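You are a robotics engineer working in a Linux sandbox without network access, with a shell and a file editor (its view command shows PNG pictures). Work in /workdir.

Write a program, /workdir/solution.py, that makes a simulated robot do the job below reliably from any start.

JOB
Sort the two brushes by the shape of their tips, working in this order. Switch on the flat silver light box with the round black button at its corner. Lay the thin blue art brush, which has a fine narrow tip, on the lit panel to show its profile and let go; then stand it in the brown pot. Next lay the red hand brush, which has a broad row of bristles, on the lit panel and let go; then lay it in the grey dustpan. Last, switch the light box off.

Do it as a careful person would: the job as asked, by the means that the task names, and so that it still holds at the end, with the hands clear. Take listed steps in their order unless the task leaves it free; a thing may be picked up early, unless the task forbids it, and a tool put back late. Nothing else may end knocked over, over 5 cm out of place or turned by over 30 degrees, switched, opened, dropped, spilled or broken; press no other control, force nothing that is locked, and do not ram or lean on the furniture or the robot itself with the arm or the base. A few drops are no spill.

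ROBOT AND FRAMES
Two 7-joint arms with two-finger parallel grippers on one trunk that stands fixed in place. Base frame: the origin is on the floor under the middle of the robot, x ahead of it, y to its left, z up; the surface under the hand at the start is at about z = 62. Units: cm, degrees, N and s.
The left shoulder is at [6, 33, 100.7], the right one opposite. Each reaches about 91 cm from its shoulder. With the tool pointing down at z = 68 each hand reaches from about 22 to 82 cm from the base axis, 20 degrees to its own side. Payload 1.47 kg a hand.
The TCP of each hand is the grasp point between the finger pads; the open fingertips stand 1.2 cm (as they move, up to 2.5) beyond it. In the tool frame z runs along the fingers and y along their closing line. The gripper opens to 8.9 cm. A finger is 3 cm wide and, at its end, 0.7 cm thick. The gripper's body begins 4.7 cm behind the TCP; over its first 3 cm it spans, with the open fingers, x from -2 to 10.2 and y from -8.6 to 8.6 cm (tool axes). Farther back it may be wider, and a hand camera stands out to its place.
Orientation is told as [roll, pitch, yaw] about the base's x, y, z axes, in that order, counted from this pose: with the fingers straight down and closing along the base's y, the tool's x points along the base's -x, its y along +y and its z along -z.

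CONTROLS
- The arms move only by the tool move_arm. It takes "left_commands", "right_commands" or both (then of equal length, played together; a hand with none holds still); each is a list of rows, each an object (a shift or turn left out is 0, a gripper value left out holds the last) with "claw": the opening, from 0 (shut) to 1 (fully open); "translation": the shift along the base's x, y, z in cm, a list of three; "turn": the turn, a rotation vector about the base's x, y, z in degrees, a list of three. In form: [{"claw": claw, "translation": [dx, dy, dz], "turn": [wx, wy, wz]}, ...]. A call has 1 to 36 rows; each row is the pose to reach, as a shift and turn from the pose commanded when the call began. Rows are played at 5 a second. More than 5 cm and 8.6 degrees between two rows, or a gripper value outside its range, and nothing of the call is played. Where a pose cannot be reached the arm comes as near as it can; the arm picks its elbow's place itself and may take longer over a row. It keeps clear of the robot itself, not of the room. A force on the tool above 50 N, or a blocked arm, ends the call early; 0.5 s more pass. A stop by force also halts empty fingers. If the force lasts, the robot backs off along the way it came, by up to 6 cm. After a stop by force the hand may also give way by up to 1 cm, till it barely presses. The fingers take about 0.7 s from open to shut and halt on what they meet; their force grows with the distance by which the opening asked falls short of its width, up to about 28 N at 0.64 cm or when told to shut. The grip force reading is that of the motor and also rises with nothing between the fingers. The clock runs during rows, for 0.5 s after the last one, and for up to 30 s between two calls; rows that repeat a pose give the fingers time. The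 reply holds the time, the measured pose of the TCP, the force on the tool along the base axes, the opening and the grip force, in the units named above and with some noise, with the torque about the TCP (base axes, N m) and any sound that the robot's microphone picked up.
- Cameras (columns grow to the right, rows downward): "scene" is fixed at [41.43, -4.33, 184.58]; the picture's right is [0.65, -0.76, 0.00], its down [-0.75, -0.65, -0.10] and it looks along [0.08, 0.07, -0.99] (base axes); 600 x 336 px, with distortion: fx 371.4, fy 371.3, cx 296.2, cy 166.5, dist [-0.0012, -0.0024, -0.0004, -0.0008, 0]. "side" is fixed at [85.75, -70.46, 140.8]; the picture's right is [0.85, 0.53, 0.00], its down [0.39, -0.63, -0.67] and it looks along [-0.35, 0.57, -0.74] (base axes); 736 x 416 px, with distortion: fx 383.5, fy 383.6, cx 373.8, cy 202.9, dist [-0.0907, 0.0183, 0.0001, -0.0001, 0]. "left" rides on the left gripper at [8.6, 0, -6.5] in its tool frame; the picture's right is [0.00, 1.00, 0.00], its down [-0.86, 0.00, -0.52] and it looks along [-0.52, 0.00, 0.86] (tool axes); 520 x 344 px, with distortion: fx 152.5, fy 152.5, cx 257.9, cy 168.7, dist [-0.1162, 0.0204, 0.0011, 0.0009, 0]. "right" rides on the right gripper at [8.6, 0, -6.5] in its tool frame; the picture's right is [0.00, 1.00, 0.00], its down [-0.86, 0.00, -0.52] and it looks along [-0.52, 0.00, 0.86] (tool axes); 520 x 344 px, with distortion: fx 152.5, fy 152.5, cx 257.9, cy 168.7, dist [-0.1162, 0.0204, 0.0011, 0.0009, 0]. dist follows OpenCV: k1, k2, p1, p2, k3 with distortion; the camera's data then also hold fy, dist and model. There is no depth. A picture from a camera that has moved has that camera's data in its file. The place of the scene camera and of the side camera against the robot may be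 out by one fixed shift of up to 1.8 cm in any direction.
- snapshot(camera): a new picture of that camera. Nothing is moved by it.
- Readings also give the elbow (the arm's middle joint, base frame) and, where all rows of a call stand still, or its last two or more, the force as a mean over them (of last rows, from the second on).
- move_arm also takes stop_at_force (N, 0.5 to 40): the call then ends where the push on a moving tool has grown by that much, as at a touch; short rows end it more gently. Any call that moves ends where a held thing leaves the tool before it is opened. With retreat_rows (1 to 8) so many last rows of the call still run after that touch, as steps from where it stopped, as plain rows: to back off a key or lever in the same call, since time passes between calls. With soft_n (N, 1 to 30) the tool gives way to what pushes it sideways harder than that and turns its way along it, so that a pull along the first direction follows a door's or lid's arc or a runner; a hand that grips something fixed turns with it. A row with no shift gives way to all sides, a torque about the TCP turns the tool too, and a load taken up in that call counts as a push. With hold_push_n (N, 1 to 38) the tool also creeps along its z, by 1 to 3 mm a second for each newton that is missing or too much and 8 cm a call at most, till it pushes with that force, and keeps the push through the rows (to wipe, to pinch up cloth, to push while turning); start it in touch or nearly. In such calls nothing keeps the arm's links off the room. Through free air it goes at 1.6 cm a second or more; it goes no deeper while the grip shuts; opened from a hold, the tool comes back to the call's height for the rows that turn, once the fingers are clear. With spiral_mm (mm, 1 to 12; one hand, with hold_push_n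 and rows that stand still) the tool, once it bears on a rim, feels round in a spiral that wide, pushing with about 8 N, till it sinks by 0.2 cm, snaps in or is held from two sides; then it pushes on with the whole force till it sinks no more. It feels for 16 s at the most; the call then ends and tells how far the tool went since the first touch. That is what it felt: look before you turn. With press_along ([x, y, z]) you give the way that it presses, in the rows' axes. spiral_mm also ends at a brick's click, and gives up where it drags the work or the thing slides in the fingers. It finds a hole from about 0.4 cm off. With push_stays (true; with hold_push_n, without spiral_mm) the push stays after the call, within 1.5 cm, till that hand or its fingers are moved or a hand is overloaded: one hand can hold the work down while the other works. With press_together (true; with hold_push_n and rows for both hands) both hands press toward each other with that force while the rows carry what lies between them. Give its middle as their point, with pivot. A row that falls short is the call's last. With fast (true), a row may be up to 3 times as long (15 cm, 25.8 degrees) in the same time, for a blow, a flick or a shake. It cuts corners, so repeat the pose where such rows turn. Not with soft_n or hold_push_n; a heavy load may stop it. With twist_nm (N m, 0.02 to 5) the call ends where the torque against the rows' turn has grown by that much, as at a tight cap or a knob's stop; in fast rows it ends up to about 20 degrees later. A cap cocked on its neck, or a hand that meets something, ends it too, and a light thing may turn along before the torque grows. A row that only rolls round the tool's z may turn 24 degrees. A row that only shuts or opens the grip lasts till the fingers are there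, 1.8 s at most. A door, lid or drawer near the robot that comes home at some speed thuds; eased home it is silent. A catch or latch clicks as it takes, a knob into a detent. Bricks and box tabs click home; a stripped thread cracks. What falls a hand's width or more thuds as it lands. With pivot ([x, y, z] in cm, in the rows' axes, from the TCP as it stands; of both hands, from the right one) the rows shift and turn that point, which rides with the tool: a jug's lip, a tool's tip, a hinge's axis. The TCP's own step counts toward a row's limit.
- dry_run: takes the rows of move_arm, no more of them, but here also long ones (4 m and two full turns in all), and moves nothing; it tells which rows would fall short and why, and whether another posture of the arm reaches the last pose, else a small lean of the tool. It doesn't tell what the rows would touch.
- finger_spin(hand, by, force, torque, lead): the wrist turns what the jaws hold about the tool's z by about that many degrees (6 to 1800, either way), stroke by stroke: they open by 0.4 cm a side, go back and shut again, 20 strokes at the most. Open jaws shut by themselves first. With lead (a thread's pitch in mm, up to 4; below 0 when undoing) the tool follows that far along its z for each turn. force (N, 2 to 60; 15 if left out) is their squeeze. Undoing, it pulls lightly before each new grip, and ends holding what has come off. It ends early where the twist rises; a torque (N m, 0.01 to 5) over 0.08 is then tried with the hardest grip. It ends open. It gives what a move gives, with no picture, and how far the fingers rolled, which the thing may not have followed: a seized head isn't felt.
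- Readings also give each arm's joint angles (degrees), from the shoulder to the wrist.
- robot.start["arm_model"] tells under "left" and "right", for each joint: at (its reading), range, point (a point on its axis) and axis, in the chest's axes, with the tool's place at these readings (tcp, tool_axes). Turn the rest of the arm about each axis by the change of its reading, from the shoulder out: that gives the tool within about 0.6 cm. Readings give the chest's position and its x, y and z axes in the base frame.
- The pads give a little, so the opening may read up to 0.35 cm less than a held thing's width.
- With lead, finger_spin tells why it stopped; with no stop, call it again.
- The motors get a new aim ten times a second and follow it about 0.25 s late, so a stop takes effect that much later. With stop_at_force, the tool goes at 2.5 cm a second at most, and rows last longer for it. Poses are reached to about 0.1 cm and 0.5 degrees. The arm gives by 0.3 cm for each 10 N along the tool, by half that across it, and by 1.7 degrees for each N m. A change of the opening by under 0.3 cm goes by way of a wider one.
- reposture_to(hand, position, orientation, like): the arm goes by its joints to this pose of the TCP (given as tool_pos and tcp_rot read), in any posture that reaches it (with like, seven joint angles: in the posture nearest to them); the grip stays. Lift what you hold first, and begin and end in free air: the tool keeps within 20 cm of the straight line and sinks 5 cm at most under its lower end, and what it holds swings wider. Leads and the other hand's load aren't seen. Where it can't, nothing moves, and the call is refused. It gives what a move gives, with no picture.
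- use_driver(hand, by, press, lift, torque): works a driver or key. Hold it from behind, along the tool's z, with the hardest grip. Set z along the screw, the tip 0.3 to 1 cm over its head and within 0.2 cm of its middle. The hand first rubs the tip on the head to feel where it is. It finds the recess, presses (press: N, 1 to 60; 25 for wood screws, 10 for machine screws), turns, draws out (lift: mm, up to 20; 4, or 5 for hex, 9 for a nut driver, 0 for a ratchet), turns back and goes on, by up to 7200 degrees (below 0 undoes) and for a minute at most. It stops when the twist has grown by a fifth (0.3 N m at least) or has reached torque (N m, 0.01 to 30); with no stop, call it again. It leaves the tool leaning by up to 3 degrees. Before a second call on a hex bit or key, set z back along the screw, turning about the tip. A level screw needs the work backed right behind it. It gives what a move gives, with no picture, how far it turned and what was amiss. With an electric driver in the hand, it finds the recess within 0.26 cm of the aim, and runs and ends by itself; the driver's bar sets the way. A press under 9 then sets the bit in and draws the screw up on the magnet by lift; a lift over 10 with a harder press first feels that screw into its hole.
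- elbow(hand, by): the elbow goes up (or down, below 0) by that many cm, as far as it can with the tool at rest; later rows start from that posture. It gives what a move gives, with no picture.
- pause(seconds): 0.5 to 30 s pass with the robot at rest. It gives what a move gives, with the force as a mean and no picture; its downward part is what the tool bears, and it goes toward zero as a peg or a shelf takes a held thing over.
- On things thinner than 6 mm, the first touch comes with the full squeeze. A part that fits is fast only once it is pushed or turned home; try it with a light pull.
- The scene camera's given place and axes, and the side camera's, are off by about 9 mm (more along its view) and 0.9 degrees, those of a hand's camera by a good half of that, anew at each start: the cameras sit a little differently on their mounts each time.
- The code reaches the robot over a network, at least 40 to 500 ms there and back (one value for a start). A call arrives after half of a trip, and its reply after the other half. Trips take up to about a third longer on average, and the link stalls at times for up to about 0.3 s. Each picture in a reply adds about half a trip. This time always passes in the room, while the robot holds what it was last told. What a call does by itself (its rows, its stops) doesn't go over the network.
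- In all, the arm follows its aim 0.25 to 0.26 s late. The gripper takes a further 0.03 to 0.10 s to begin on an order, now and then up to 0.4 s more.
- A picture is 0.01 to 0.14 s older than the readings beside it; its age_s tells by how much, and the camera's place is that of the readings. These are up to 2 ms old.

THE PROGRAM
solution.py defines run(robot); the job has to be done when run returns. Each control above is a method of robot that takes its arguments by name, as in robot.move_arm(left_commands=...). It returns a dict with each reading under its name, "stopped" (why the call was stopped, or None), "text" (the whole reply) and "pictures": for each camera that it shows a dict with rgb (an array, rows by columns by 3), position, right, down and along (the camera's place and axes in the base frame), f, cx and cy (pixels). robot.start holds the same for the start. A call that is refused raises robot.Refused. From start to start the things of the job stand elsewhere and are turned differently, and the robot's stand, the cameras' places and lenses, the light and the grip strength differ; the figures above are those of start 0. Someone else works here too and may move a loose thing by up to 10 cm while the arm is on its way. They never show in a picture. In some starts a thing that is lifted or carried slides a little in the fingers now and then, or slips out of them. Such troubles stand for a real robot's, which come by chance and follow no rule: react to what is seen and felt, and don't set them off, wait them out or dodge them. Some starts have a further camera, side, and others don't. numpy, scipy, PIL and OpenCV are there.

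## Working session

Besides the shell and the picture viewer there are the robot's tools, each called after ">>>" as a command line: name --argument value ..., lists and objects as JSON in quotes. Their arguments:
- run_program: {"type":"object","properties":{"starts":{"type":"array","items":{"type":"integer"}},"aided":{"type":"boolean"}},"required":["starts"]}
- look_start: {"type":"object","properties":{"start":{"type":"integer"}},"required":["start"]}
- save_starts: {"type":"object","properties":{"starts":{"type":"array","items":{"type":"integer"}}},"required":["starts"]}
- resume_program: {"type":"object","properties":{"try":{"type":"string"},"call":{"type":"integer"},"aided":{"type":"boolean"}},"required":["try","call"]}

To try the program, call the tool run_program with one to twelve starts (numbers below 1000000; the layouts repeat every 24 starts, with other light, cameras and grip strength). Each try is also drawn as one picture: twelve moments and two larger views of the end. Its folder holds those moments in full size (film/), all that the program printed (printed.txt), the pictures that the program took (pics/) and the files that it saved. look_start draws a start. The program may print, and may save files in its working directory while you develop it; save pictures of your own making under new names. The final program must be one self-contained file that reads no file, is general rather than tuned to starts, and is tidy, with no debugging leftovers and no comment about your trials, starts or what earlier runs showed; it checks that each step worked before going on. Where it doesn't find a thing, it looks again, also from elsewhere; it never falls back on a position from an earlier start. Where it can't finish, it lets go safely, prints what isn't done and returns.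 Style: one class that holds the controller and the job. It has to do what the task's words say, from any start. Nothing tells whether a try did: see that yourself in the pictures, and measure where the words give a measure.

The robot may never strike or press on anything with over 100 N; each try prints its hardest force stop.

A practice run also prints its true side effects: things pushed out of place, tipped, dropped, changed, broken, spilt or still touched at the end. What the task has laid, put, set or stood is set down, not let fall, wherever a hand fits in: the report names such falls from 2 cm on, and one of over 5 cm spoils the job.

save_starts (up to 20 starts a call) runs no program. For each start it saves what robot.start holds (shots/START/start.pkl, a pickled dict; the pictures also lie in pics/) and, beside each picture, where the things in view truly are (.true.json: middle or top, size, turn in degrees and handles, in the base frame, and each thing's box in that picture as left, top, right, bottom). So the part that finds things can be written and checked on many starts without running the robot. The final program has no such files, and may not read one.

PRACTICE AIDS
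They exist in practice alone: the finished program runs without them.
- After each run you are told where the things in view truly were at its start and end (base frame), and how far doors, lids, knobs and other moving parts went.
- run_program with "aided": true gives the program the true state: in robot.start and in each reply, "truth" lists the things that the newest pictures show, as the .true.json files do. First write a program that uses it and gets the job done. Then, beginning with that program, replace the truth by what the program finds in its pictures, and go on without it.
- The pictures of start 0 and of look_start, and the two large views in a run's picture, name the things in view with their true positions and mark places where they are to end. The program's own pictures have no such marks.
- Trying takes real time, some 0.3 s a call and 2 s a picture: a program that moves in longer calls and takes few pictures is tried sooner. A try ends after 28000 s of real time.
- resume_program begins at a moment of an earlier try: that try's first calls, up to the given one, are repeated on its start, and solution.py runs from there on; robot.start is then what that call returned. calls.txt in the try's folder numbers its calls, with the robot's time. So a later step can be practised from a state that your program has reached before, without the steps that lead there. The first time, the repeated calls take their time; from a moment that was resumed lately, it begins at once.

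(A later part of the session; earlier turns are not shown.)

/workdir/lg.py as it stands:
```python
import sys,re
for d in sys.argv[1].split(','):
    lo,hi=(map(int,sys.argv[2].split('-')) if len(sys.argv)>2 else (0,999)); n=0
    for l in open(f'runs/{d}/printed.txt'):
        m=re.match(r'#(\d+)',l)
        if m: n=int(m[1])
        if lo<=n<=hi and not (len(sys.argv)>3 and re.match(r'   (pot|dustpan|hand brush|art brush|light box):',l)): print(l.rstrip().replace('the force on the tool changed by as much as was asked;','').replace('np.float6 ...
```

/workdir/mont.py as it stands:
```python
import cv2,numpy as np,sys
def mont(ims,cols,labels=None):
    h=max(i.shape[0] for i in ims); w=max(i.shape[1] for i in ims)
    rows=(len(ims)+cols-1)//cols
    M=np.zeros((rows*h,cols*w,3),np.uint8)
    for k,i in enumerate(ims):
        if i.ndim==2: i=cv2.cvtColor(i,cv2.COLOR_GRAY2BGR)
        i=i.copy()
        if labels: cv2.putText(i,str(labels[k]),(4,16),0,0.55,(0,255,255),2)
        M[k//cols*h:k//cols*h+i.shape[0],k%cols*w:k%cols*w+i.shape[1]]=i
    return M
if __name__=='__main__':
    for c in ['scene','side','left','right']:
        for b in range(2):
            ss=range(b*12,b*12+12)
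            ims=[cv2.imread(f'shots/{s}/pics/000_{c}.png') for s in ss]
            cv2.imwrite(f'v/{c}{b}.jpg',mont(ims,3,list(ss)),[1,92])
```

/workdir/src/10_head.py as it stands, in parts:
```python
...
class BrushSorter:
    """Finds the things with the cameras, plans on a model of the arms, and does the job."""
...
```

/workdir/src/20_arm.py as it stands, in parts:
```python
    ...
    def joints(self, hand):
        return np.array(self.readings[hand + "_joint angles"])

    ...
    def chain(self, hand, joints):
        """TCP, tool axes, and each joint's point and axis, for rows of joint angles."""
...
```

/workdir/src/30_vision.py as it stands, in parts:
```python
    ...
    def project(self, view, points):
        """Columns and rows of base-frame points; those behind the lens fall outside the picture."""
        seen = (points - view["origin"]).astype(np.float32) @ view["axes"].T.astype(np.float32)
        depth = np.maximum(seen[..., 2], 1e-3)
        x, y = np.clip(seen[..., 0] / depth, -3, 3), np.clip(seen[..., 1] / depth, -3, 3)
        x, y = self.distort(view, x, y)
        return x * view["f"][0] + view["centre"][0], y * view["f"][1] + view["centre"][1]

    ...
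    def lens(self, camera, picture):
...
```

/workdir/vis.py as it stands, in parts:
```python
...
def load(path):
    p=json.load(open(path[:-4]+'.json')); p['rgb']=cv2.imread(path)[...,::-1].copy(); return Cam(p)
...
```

View /workdir/runs/010_start1/film.png

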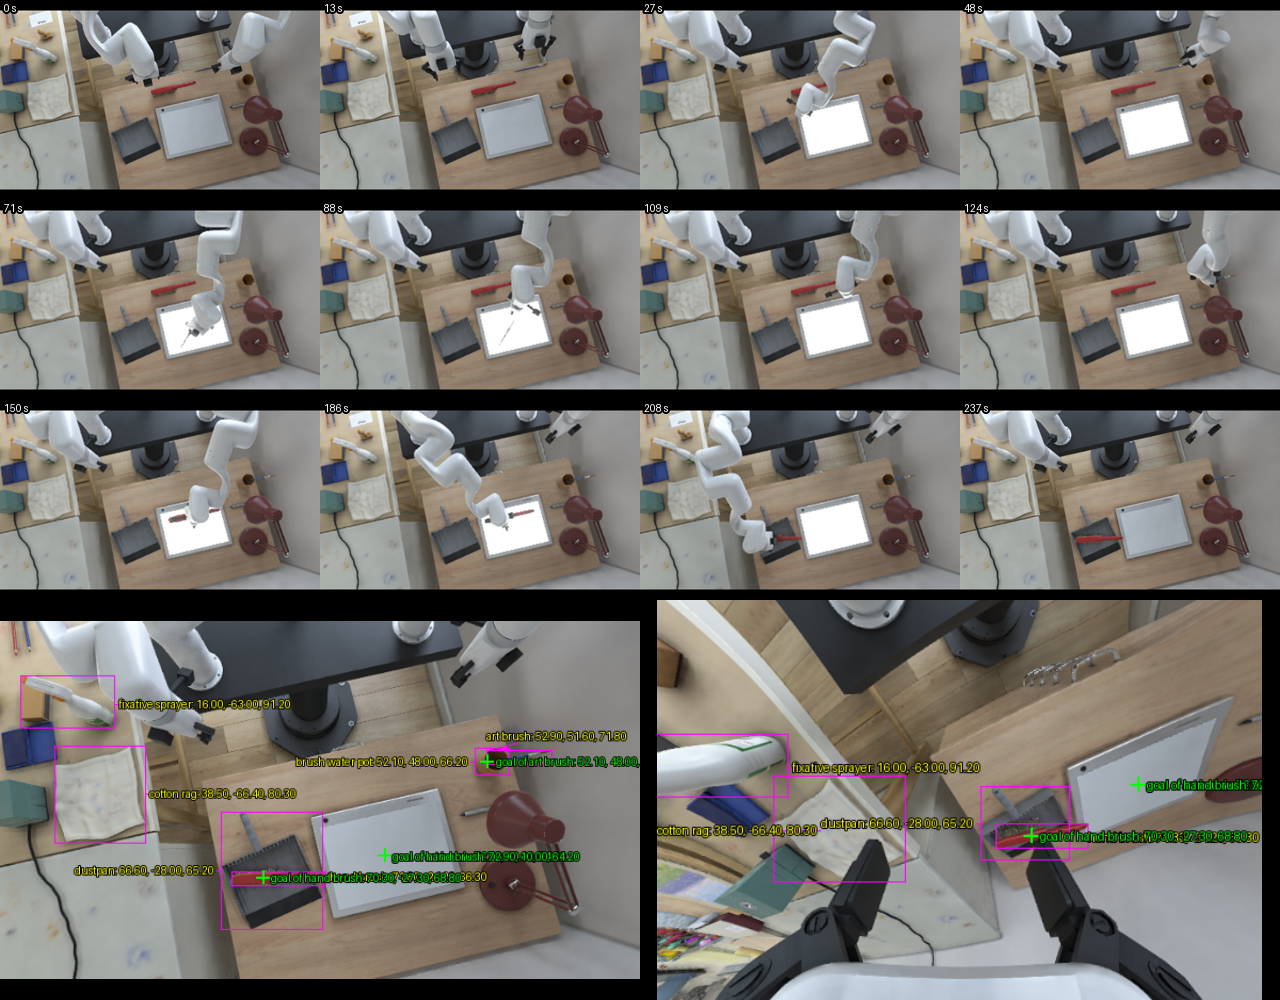

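View /workdir/v/a.jpg

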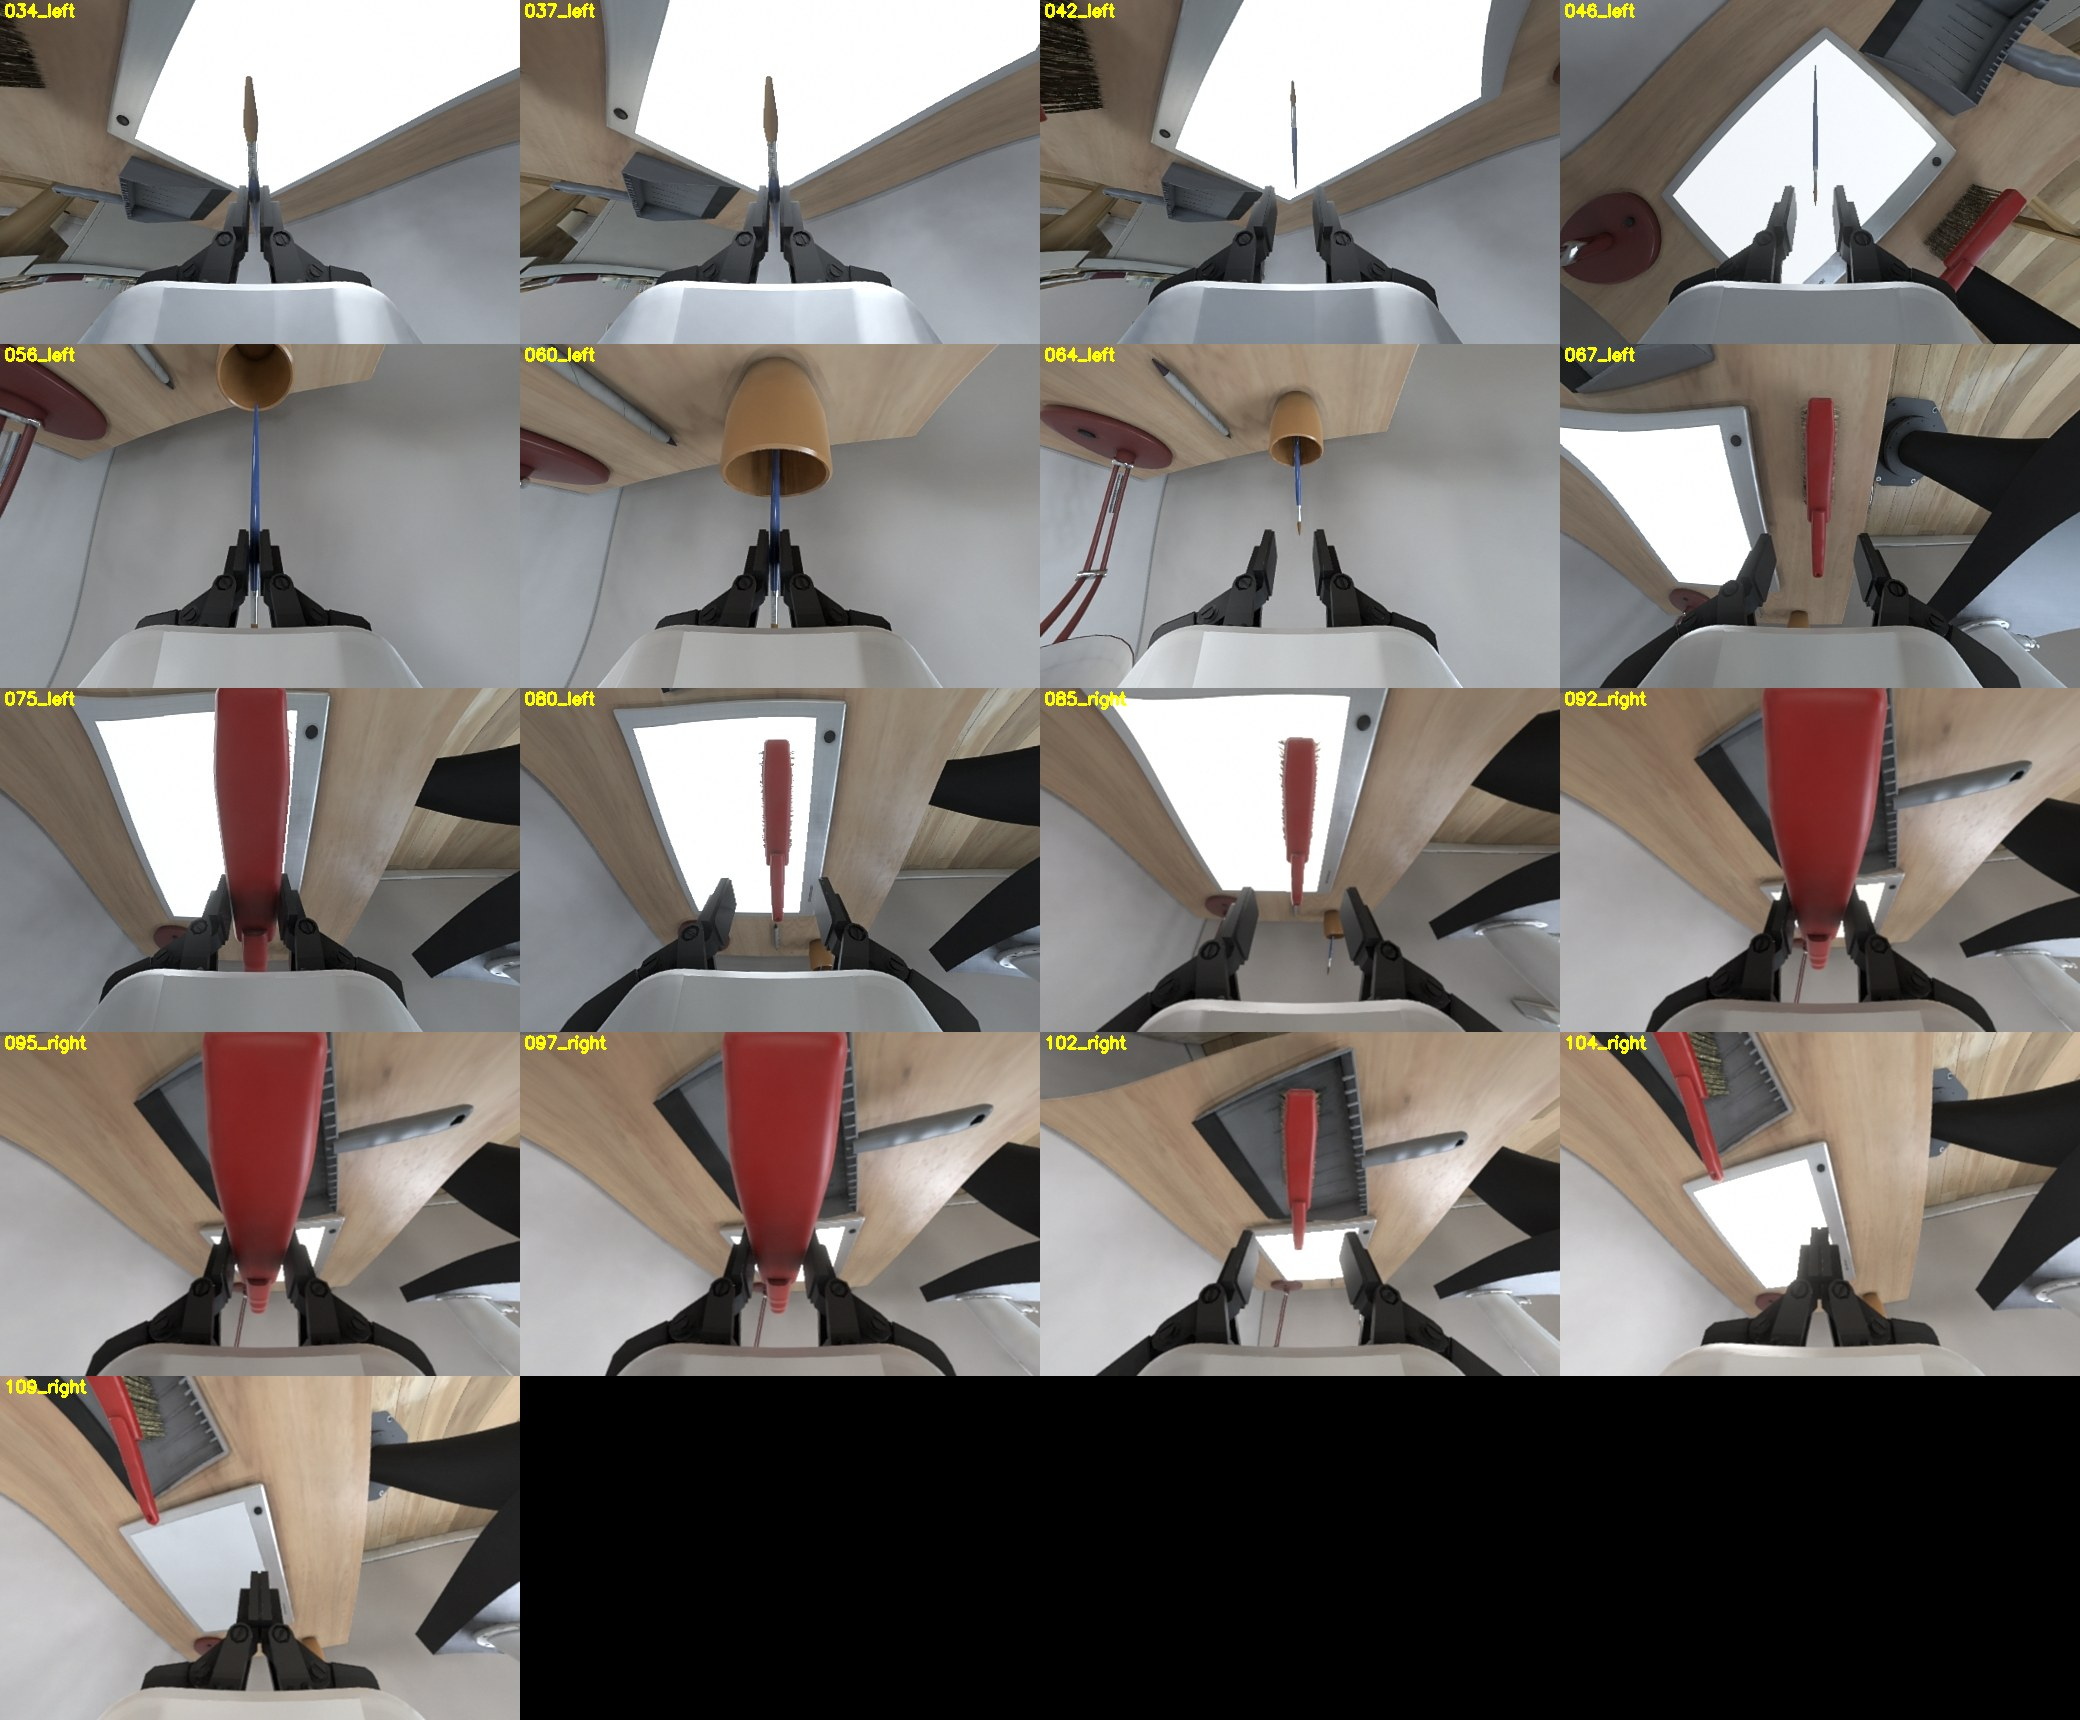

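```bash
cd /workdir; python3 lg.py 010_start2 0-48 x | cut -c1-330; grep -n "blocked" runs/010_start2/printed.txt; sed -n 40,46p runs/010_start2/calls.txt | cut -c1-400; ls runs/010_start2/film
```

```text
#1 move l t7 p[41.67, 17.84, 104.67] r[0.1, -28.1, -3.1] F[0.1, 0.1, 0.1] w8.88 q[13, -39, 13, 147, -3, 45, -157]
#2 repo r t10 p[56.94, -32.77, 96.74] r[0.1, -0.1, -0.1] F[0.5, 1.0, 0.5] w8.87 q[-33, 9, 36, 108, -6, 65, -176]
#3 move r t15 p[42.29, -19.11, 104.54] r[-0.3, -27.8, 1.2] F[0.3, 0.0, -0.4] w8.87 q[2, -40, 20, 146, 5, 45, -163]
#4 snap scene
#5 snap left
#6 snap right
   find_lamp [] -> True [74.5 25.1 99.8  0. ]  (0.0s)
#7 move l t20 p[33.94, 32.49, 101.65] r[-0.3, 0.0, 27.0] F[-0.3, 0.2, -0.2] w8.88 q[-1, -40, 2, 143, 1, 77, -153]
#8 move r t24 p[58.89, -15.84, 84.95] r[-0.1, 0.1, -14.9] F[-0.3, -0.2, 0.0] w0.02 q[-8, 27, 29, 105, -16, 52, -136]
#9 snap right
   lit [] -> False   (0.0s)
#10 move r t27 p[62.61, -16.4, 69.5] r[-0.1, 0.1, -14.9] F[0.1, 0.5, -0.1] w0.02 q[-2, 49, 21, 96, -26, 40, -133]
#11 move r t30 p[62.87, -16.47, 66.66] r[0.0, 0.0, -14.9] F[0.3, 0.2, 2.3] w0.02 q[-1, 53, 20, 94, -27, 38, -132] stopped in row 11 (right hand):  the commanded pose now  heard: click
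#12 move r t33 p[62.22, -16.53, 84.99] r[-0.1, 0.1, -14.9] F[0.4, 0.3, -0.4] w0.02 q[-8, 32, 29, 97, -18, 56, -137]
#13 snap right
   lit [] -> True   (0.0s)
   plan_grasp ['art brush', 'light box'] -> ((5.063835503120371), 'left', array([  1.4,   0. ,   2.9,   0. , -22. ]))   (1.3s)
#14 move r t38 p[33.8, -33.34, 101.62] r[0.0, -0.1, -28.7] F[-0.4, 0.2, 0.5] w8.88 q[-17, -41, 12, 143, 8, 78, -161]
#15 move l t42 p[53.28, 26.11, 75.9] r[-0.4, 22.0, 71.8] F[-0.4, 0.0, -0.2] w2.96 q[-4, 26, 5, 120, 28, 44, -130]
#16 snap left
#17 move l t45 p[53.05, 24.84, 73.18] r[-0.2, 22.0, 70.8] F[0.1, 0.6, -0.5] w2.96 q[-3, 30, 6, 120, 29, 40, -130]
#18 move l t50 p[52.08, 21.68, 64.87] r[-0.2, 22.0, 70.8] F[-0.4, -0.2, 0.5] w2.96 q[-2, 42, 10, 118, 32, 29, -133] stopped in row 23 (left hand):  the commanded pose now l
#19 move l t52 p[52.11, 21.83, 64.89] r[-0.2, 22.0, 70.9] F[0.1, 0.4, 1.4] w0.93 q[-2, 42, 10, 118, 32, 29, -133]
#20 move l t54 p[52.1, 22.02, 68.93] r[-0.2, 22.0, 70.9] F[0.3, 0.0, -0.6] w0.93 q[-2, 36, 9, 120, 30, 33, -130]
   plan_ending ['light box'] -> ((4.389101732395443), array([ 76.3,   3.2,  67.1, 149.3, -22. ]))   (0.6s)
#21 move l t60 p[76.48, 3.25, 77.07] r[-0.2, 22.2, 149.1] F[-0.8, -0.6, 0.0] w0.93 q[32, 61, -16, 65, 27, 35, -23]
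#22 snap left
   in hand: off [ 0.7 -0.1  0.3] tilt 1
#23 move l t66 p[76.31, 3.39, 67.09] r[-0.2, 22.1, 149.1] F[0.5, -0.7, 1.2] w0.93 q[30, 74, -12, 59, 28, 28, -24] stopped in row 25 (left hand):  the commanded pose now l
#24 move l t68 p[76.24, 3.32, 67.1] r[-0.2, 22.2, 149.5] F[-0.7, 0.3, 0.4] w2.95 q[30, 73, -13, 59, 28, 28, -24]
#25 move l t70 p[72.33, 5.51, 78.27] r[-0.2, 22.2, 149.5] F[0.3, 0.4, 0.6] w2.95 q[33, 49, -14, 84, 27, 27, -26]
#26 snap left
   plan_grasp ['art brush', 'pot'] -> ((3.0472558844873836), 'left', array([  3.3,   0. ,   2.9,   0. , -32. ]))   (0.2s)
#27 move l t74 p[68.48, 8.09, 77.31] r[0.2, 31.8, 150.4] F[-0.2, -1.1, 0.0] w2.95 q[21, 41, 3, 105, 31, 2, -37]
#28 snap left
#29 move l t77 p[68.67, 8.01, 74.68] r[0.1, 31.8, 149.8] F[0.9, 0.9, -0.9] w2.95 q[19, 45, 6, 103, 31, 0, -39]
#30 move l t82 p[72.61, 5.72, 67.12] r[0.3, 31.8, 150.1] F[-0.2, 0.3, 0.3] w2.95 q[22, 63, 3, 84, 33, 2, -39] stopped in row 23 (left hand):  the commanded pose now l
#31 move l t84 p[72.6, 5.71, 67.13] r[0.3, 31.8, 150.1] F[0.4, 0.2, -0.1] w0.73 q[22, 63, 3, 84, 33, 2, -39]
#32 move l t86 p[72.76, 5.73, 71.18] r[0.3, 31.7, 150.1] F[0.7, -0.2, -0.7] w0.73 q[24, 57, 1, 88, 32, 5, -38]
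   plan_ending ['pot'] -> ((1.62796982346814), array([57.9, 44. , 77.5, 75. , 46. ]))   (0.0s)
#33 move l t92 p[55.38, 7.53, 88.97] r[0.0, -19.4, 100.6] F[0.2, -0.7, 0.2] w0.73 q[46, 32, -17, 87, -6, 75, -47]
#34 move l t97 p[57.85, 44.1, 88.84] r[0.3, -45.9, 74.8] F[0.3, 0.0, -0.2] w0.73 q[35, 17, -35, 122, -53, 46, -64]
#35 snap left
   in hand: off [2.7 0.1 1.7] tilt 78
#36 move l t100 p[57.95, 44.11, 86.98] r[0.3, -45.9, 74.7] F[0.4, 0.3, -0.6] w0.73 q[36, 20, -37, 123, -52, 43, -63]
#37 move l t103 p[57.85, 44.08, 80.33] r[0.3, -45.8, 74.3] F[-0.1, -0.6, -0.2] w0.73 q[34, 29, -36, 123, -55, 35, -56] stopped in row 15 (left hand):  the commanded pose now l
#38 snap left
   in hand: off [2.7 0.1 1.6] tilt 77
#39 move l t106 p[57.86, 44.07, 80.32] r[0.3, -45.9, 74.8] F[1.1, -0.9, 0.2] w3.02 q[34, 29, -36, 122, -54, 36, -56]
#40 move l t108 p[55.59, 35.51, 88.64] r[-0.4, -45.9, 75.3] F[0.6, -0.2, -1.1] w3.02 q[44, 14, -32, 124, -50, 54, -58]
#41 snap left
   plan_grasp ['hand brush', 'light box'] -> ((4.345435050315643), 'right', array([  3.6,   0. ,   6.5,   0. , -15. ]))   (1.3s)
#42 move l t113 p[54.84, 16.66, 101.72] r[-0.3, -21.0, 49.5] F[-0.7, -0.2, 0.9] w8.9 q[46, 3, -20, 109, -22, 65, -96]
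#43 move l t117 p[36.17, 30.54, 101.35] r[0.3, -0.2, 27.0] F[0.0, 0.5, 0.3] w8.9 q[32, -38, -21, 140, -13, 76, -135] stopped in row 14 (left hand): the arm was blocked (forearm on something outside); the comman
Trying again: the left arm was stopped on its way
   plan_grasp ['hand brush', 'light box'] -> ((4.345435050315643), 'right', array([  3.6,   0. ,   6.5,   0. , -15. ]))   (1.3s)
#44 move l t121 p[33.97, 32.31, 101.49] r[0.1, -0.1, 26.8] F[0.7, -0.9, 0.0] w8.9 q[29, -43, -21, 143, -14, 79, -136]
#45 move r t125 p[50.6, -13.15, 79.91] r[-0.1, 14.9, -90.4] F[0.0, 0.0, 0.6] w6.4 q[-11, 19, 31, 129, 9, 30, -79]
#46 snap right
#47 move r t127 p[50.6, -12.77, 77.08] r[-0.1, 14.9, -90.4] F[0.6, 0.1, 1.1] w6.39 q[-9, 24, 30, 129, 6, 26, -77]
#48 move r t132 p[50.7, -10.37, 68.39] r[-0.1, 14.9, -90.4] F[-0.2, 0.5, -0.1] w6.39 q[-1, 38, 23, 125, 1, 15, -73]
83:#43 move l t117 p[36.17, 30.54, 101.35] r[0.3, -0.2, 27.0] F[0.0, 0.5, 0.3] w8.9 q[32, -38, -21, 140, -13, 76, -135] stopped in row 14 (left hand): the arm was blocked (forearm on something outside); the commanded pose is now t
40 107.8 s move_arm
41 108.0 s snapshot
42 113.2 s move_arm
43 117.3 s move_arm
44 121.2 s move_arm
45 124.6 s move_arm
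46 124.8 s snapshot
00_0s.png
01_15s.png
02_30s.png
03_45s.png
04_60s.png
05_82s.png
06_97s.png
07_121s.png
08_141s.png
09_158s.png
10_189s.png
11_200s.png
```

View /workdir/runs/010_start2/film.png

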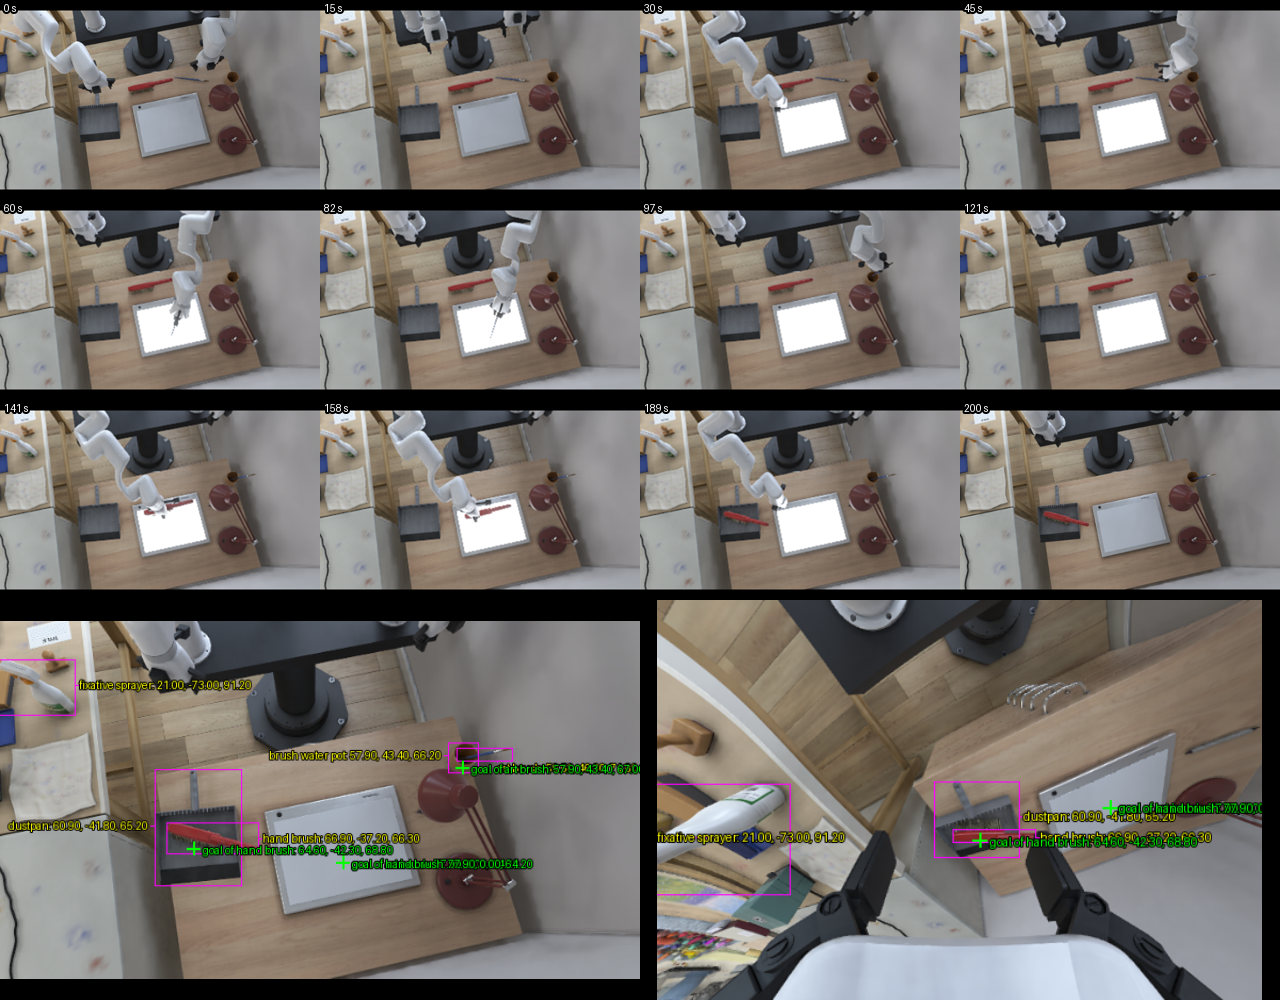

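```bash
cd /workdir; cat tp.py | head -40; cat > t4.py <<'E'
import pickle, numpy as np, solution as S
np.set_printoptions(precision=1,suppress=True,linewidth=200)
class R: pass
r=R(); r.start=pickle.load(open('shots/2/start.pkl','rb'))
B=S.BrushSorter(r)
for q in ([32,-38,-21,140,-13,76,-135],[29,-43,-21,143,-14,79,-136],[46,3,-20,109,-22,65,-96],[6,-40,-4,143,-2,77,-150]):
    tcp,tool,p,a=B.chain('left',np.array([q],float)); print(tcp[0],p[0,3],p[0,4],p[0,5])
rec=pickle.load(open('runs/010_start2/record.pkl','rb')); print(rec['log'][5]['state']['things'])
print(list(r.start['pictures']))
E
python3 t4.py; ls shots/2/pics shots/26/pics shots/50/pics
```

```text
# offline planning test with true poses
import sys,time,pickle,glob,types,numpy as np
from vis import truth
src=''.join(open(f).read() for f in sorted(glob.glob('src/*.py')))
M=types.ModuleType('m'); exec(src,M.__dict__)
from tv import R,true_poses
np.set_printoptions(precision=1,suppress=True,linewidth=220)
def setup(s):
    st=pickle.load(open(f'shots/{s}/start.pkl','rb')); B=M.BrushSorter(R(st)); P=true_poses({**truth(s+24),**truth(s)})
    B.things.update(P); bx=P['light box']; B.things['desk']=B.compose(bx,[1,-3,0,0]); B.things['lamp']=B.compose(bx,[-2,25,37,0]); B.solids['lamp']=(5.0,[(0,0,1,0,0,9,8)])
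    return B
def put(B,h,pose):
    pose=B.wound(h,pose); q=B.posture(h,pose[None])[0][0]
    B.readings[h+'_joint angles']=q; B.readings[h+'_tool_pos']=pose[:3]; B.readings[h+'_tcp_rot']=[0,-pose[4],pose[3]]
if __name__=='__main__':
  for s in map(int,sys.argv[1:]):
    B=setup(s); t=time.time(); print('==',s)
    for h in M.HANDS: put(B,h,B.rest_pose(h))
    for name,target in (('art brush','light box'),('art brush','pot'),('hand brush','light box'),('hand brush','dustpan')):
        c,h,g=B.plan_grasp(name,target); pk=B.compose(B.things[name],g); B.readings[h+'_width']=M.JAWS[name]
        try:
            r1=B.route(h,B.backed_off(pk,12)); put(B,h,pk+[0,0,4,0,0]); B.holder,B.held,B.grasp=h,name,g
            c2,e=B.plan_ending(target); r2=B.route(h,e+[0,0,11,0,0])
        except RuntimeError as x: print('  FAIL',x); break
        ang=e[3]-g[3]; new=np.array([0,0,0,ang]); new[:3]=e[:3]-B.to_base(new,g[:3])
        print(f'  {h[0]} {c:.1f} {c2:.1f} g{g} end{B.wound(h,e)} q4 {B.posture(h,e[None])[0][0,3]:.0f}', B.to_local(B.things[target],new[:3])[:2], round(B.wrap(ang-B.things[target][3])), 'via',r2[1])
        B.things[name]=new; B.holder=B.held=None
        if target=='pot': B.things[name]=B.things['pot']; B.form[name]='standing brush'
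        put(B,h,B.rest_pose(h))
    print('  %.1fs'%(time.time()-t))
[ 36.2  30.3 101.5] [ -5.   42.1 126.8] [ 28.8  32.8 126.1] [ 28.8  32.8 126.1]
[ 33.8  32.4 101.2] [ -7.4  42.6 125.5] [ 26.8  34.6 125.9] [ 26.8  34.6 125.9]
[ 54.8  17.1 101.4] [ 11.8  29.6 129.7] [ 43.   14.5 124.2] [ 43.   14.5 124.2]
[ 33.9  32.4 101.6] [ -8.7  34.9 126.5] [ 26.4  33.1 126.3] [ 26.4  33.1 126.3]
{'robot': array([0., 0., 0., 0.]), 'light box': array([76.5, -0.5, 62. , -0.7]), 'desk': array([ 76.2,  -2.6,  62. , 359.1]), 'pot': array([57.6, 43. , 62. ,  0. ]), 'dustpan': array([ 59.9, -41.7,  62. , 352.4]), 'hand brush': array([ 51. ,  -6.5,  62. , 269.4]), 'art brush': array([51.4, 20.4, 62. , 71.6]), 'lamp': array([74.5, 25.1, 99.8,  0. ])}
['scene', 'right', 'left', 'side']
shots/2/pics:
000_left.json
000_left.png
000_left.true.json
000_right.json
000_right.png
000_right.true.json
000_scene.json
000_scene.png
000_scene.true.json
000_side.json
000_side.png
000_side.true.json

shots/26/pics:
000_left.json
000_left.png
000_left.true.json
000_right.json
000_right.png
000_right.true.json
000_scene.json
000_scene.png
000_scene.true.json
000_side.json
000_side.png
000_side.true.json

shots/50/pics:
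000_left.json
000_left.png
000_left.true.json
000_right.json
000_right.png
000_right.true.json
000_scene.json
000_scene.png
000_scene.true.json
000_side.json
000_side.png
000_side.true.json
```

```bash
cd /workdir; python3 - <<'E'
import cv2,glob,os
from mont import mont
fs=['shots/2/pics/000_side.png','shots/26/pics/000_side.png','shots/50/pics/000_side.png','shots/15/pics/000_side.png','shots/39/pics/000_side.png','shots/1/pics/000_side.png']
fs=[f for f in fs if os.path.exists(f)]
cv2.imwrite('v/a.jpg',mont([cv2.imread(f) for f in fs],2,fs),[1,88])
E
ls runs/010_start2/pics | grep png | tr '\n' ' '
```

```text
000_left.png 000_right.png 000_scene.png 000_side.png 006_scene.png 007_left.png 008_right.png 012_right.png 017_right.png 021_left.png 030_left.png 035_left.png 038_left.png 048_left.png 052_left.png 055_left.png 062_right.png 070_right.png 075_right.png 077_right.png 085_right.png 090_right.png 092_right.png 097_right.png 
```

View /workdir/v/a.jpg

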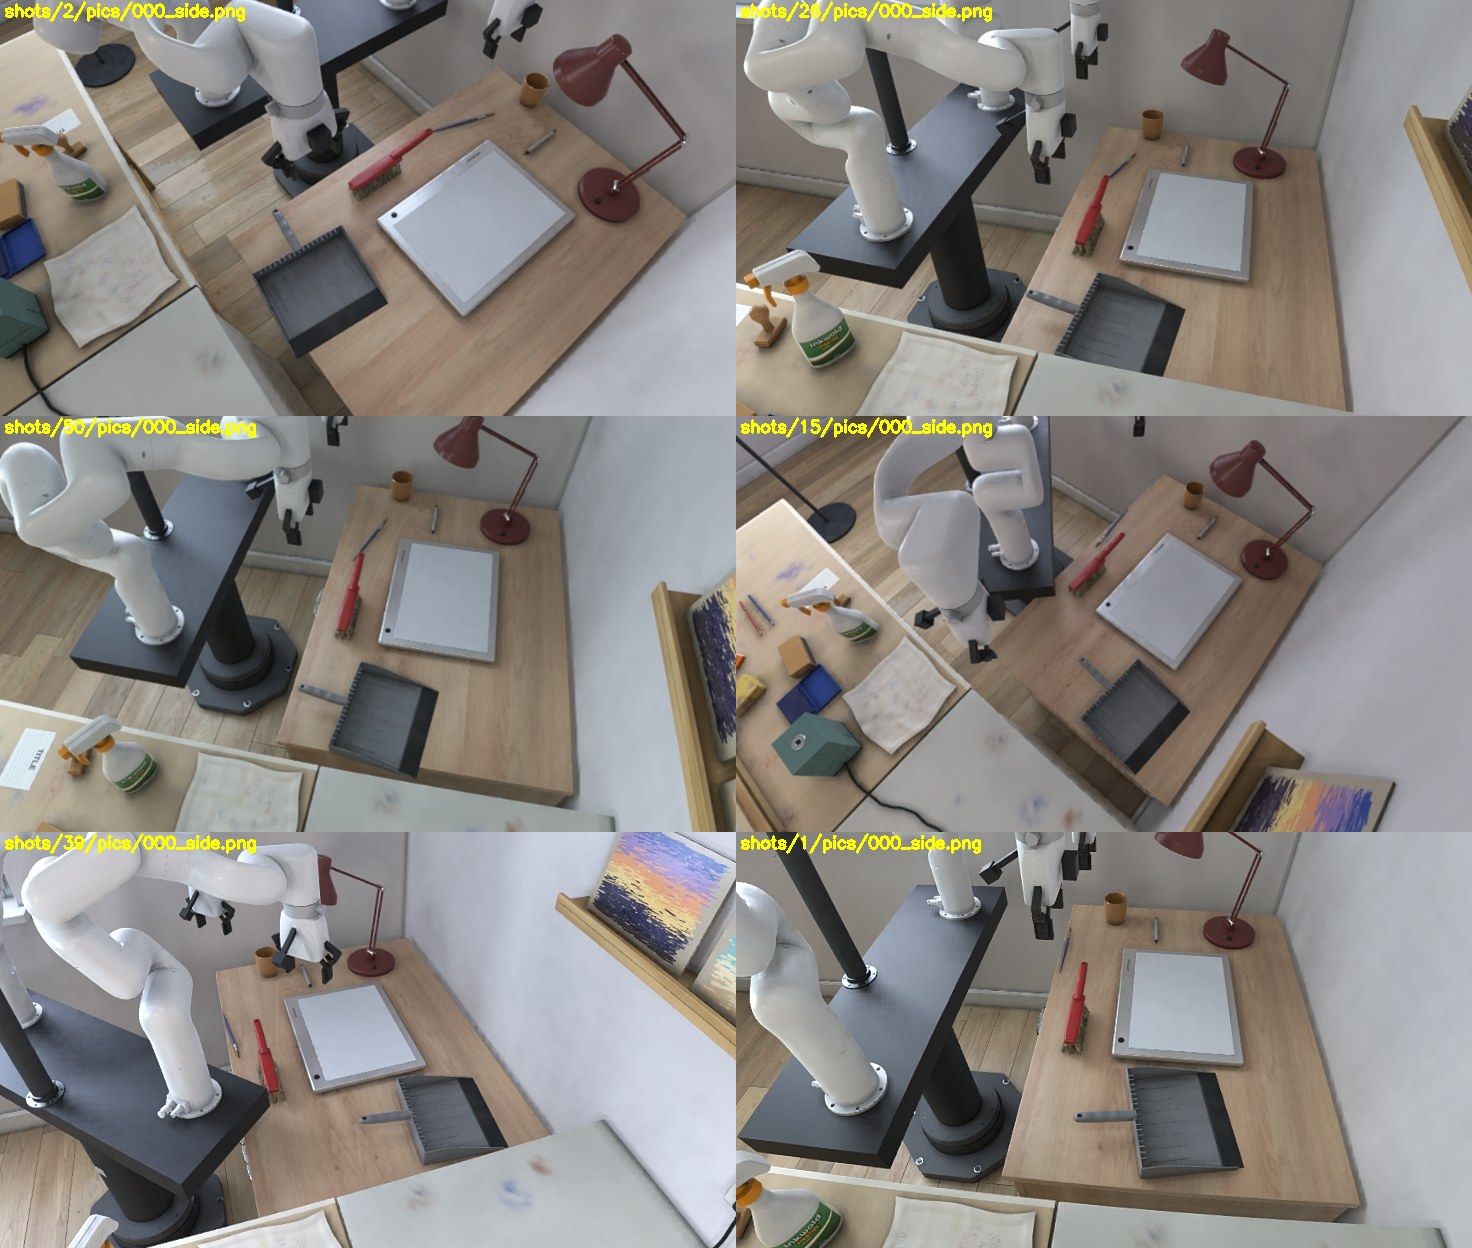

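```bash
cd /workdir; cat > t4.py <<'E'
import pickle, numpy as np, solution as S, cv2, sys
from mont import mont
np.set_printoptions(precision=1,suppress=True,linewidth=200)
class R: pass
ims=[]
for s,cam in ((39,'side'),(50,'side'),(2,'scene'),(1,'scene'),(5,'scene'),(9,'scene')):
    r=R(); r.start=pickle.load(open(f'shots/{s}/start.pkl','rb')); B=S.BrushSorter(r)
    pic=r.start['pictures'][cam]; v=B.lens(cam,pic); im=cv2.resize(pic['rgb'][...,::-1],None,fx=1.4,fy=1.4).copy()
    for h in S.HANDS:
        tcp,tool,p,a=B.chain(h,B.joints(h)[None]); p=p[0]; a=a[0]
        def P(x): 
            c,r_=B.project(v,np.array(x)); return (int(c*1.4),int(r_*1.4))
        for i,j in ((1,3),(3,4)): cv2.line(im,P(p[i]),P(p[j]),(0,0,255),1)
        for k in (1,3,5):
            cv2.line(im,P(p[k]),P(p[k]+12*a[k]),(0,200,0),2); cv2.line(im,P(p[k]),P(p[k]-12*a[k]),(255,0,0),2)
        if s==39: print(h,p,a)
    ims.append(im[:480,:840])
cv2.imwrite('v/a.jpg',mont([cv2.copyMakeBorder(i,0,480-i.shape[0],0,840-i.shape[1],0) for i in ims],2,['']*6),[1,88])
E
python3 t4.py
```

```text
left [[  6.   33.  100.7]
 [  6.   33.  100.7]
 [ 17.3  26.  126.8]
 [ 20.7  22.8 124.5]
 [ 45.6   0.2 114.3]
 [ 45.6   0.2 114.3]
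 [ 51.1  -5.  104.6]] [[ 0.   0.  -1. ]
 [ 0.5  0.8  0. ]
 [-0.4  0.2 -0.9]
 [ 0.7  0.8 -0.1]
 [-0.6  0.6  0.5]
 [ 0.7  0.7  0. ]
 [-0.   0.   1. ]]
right [[  6.  -33.  100.7]
 [  6.  -33.  100.7]
 [ -3.7 -20.3 125.2]
 [  0.  -22.7 128. ]
 [ 26.7 -45.  123.4]
 [ 26.7 -45.  123.4]
 [ 32.4 -50.1 113.7]] [[ 0.   0.   1. ]
 [ 0.8  0.6  0. ]
 [-0.3  0.4  0.8]
 [ 0.6  0.8 -0.2]
 [ 0.7 -0.6 -0.3]
 [ 0.7  0.7  0. ]
 [ 0.   0.  -1. ]]
```

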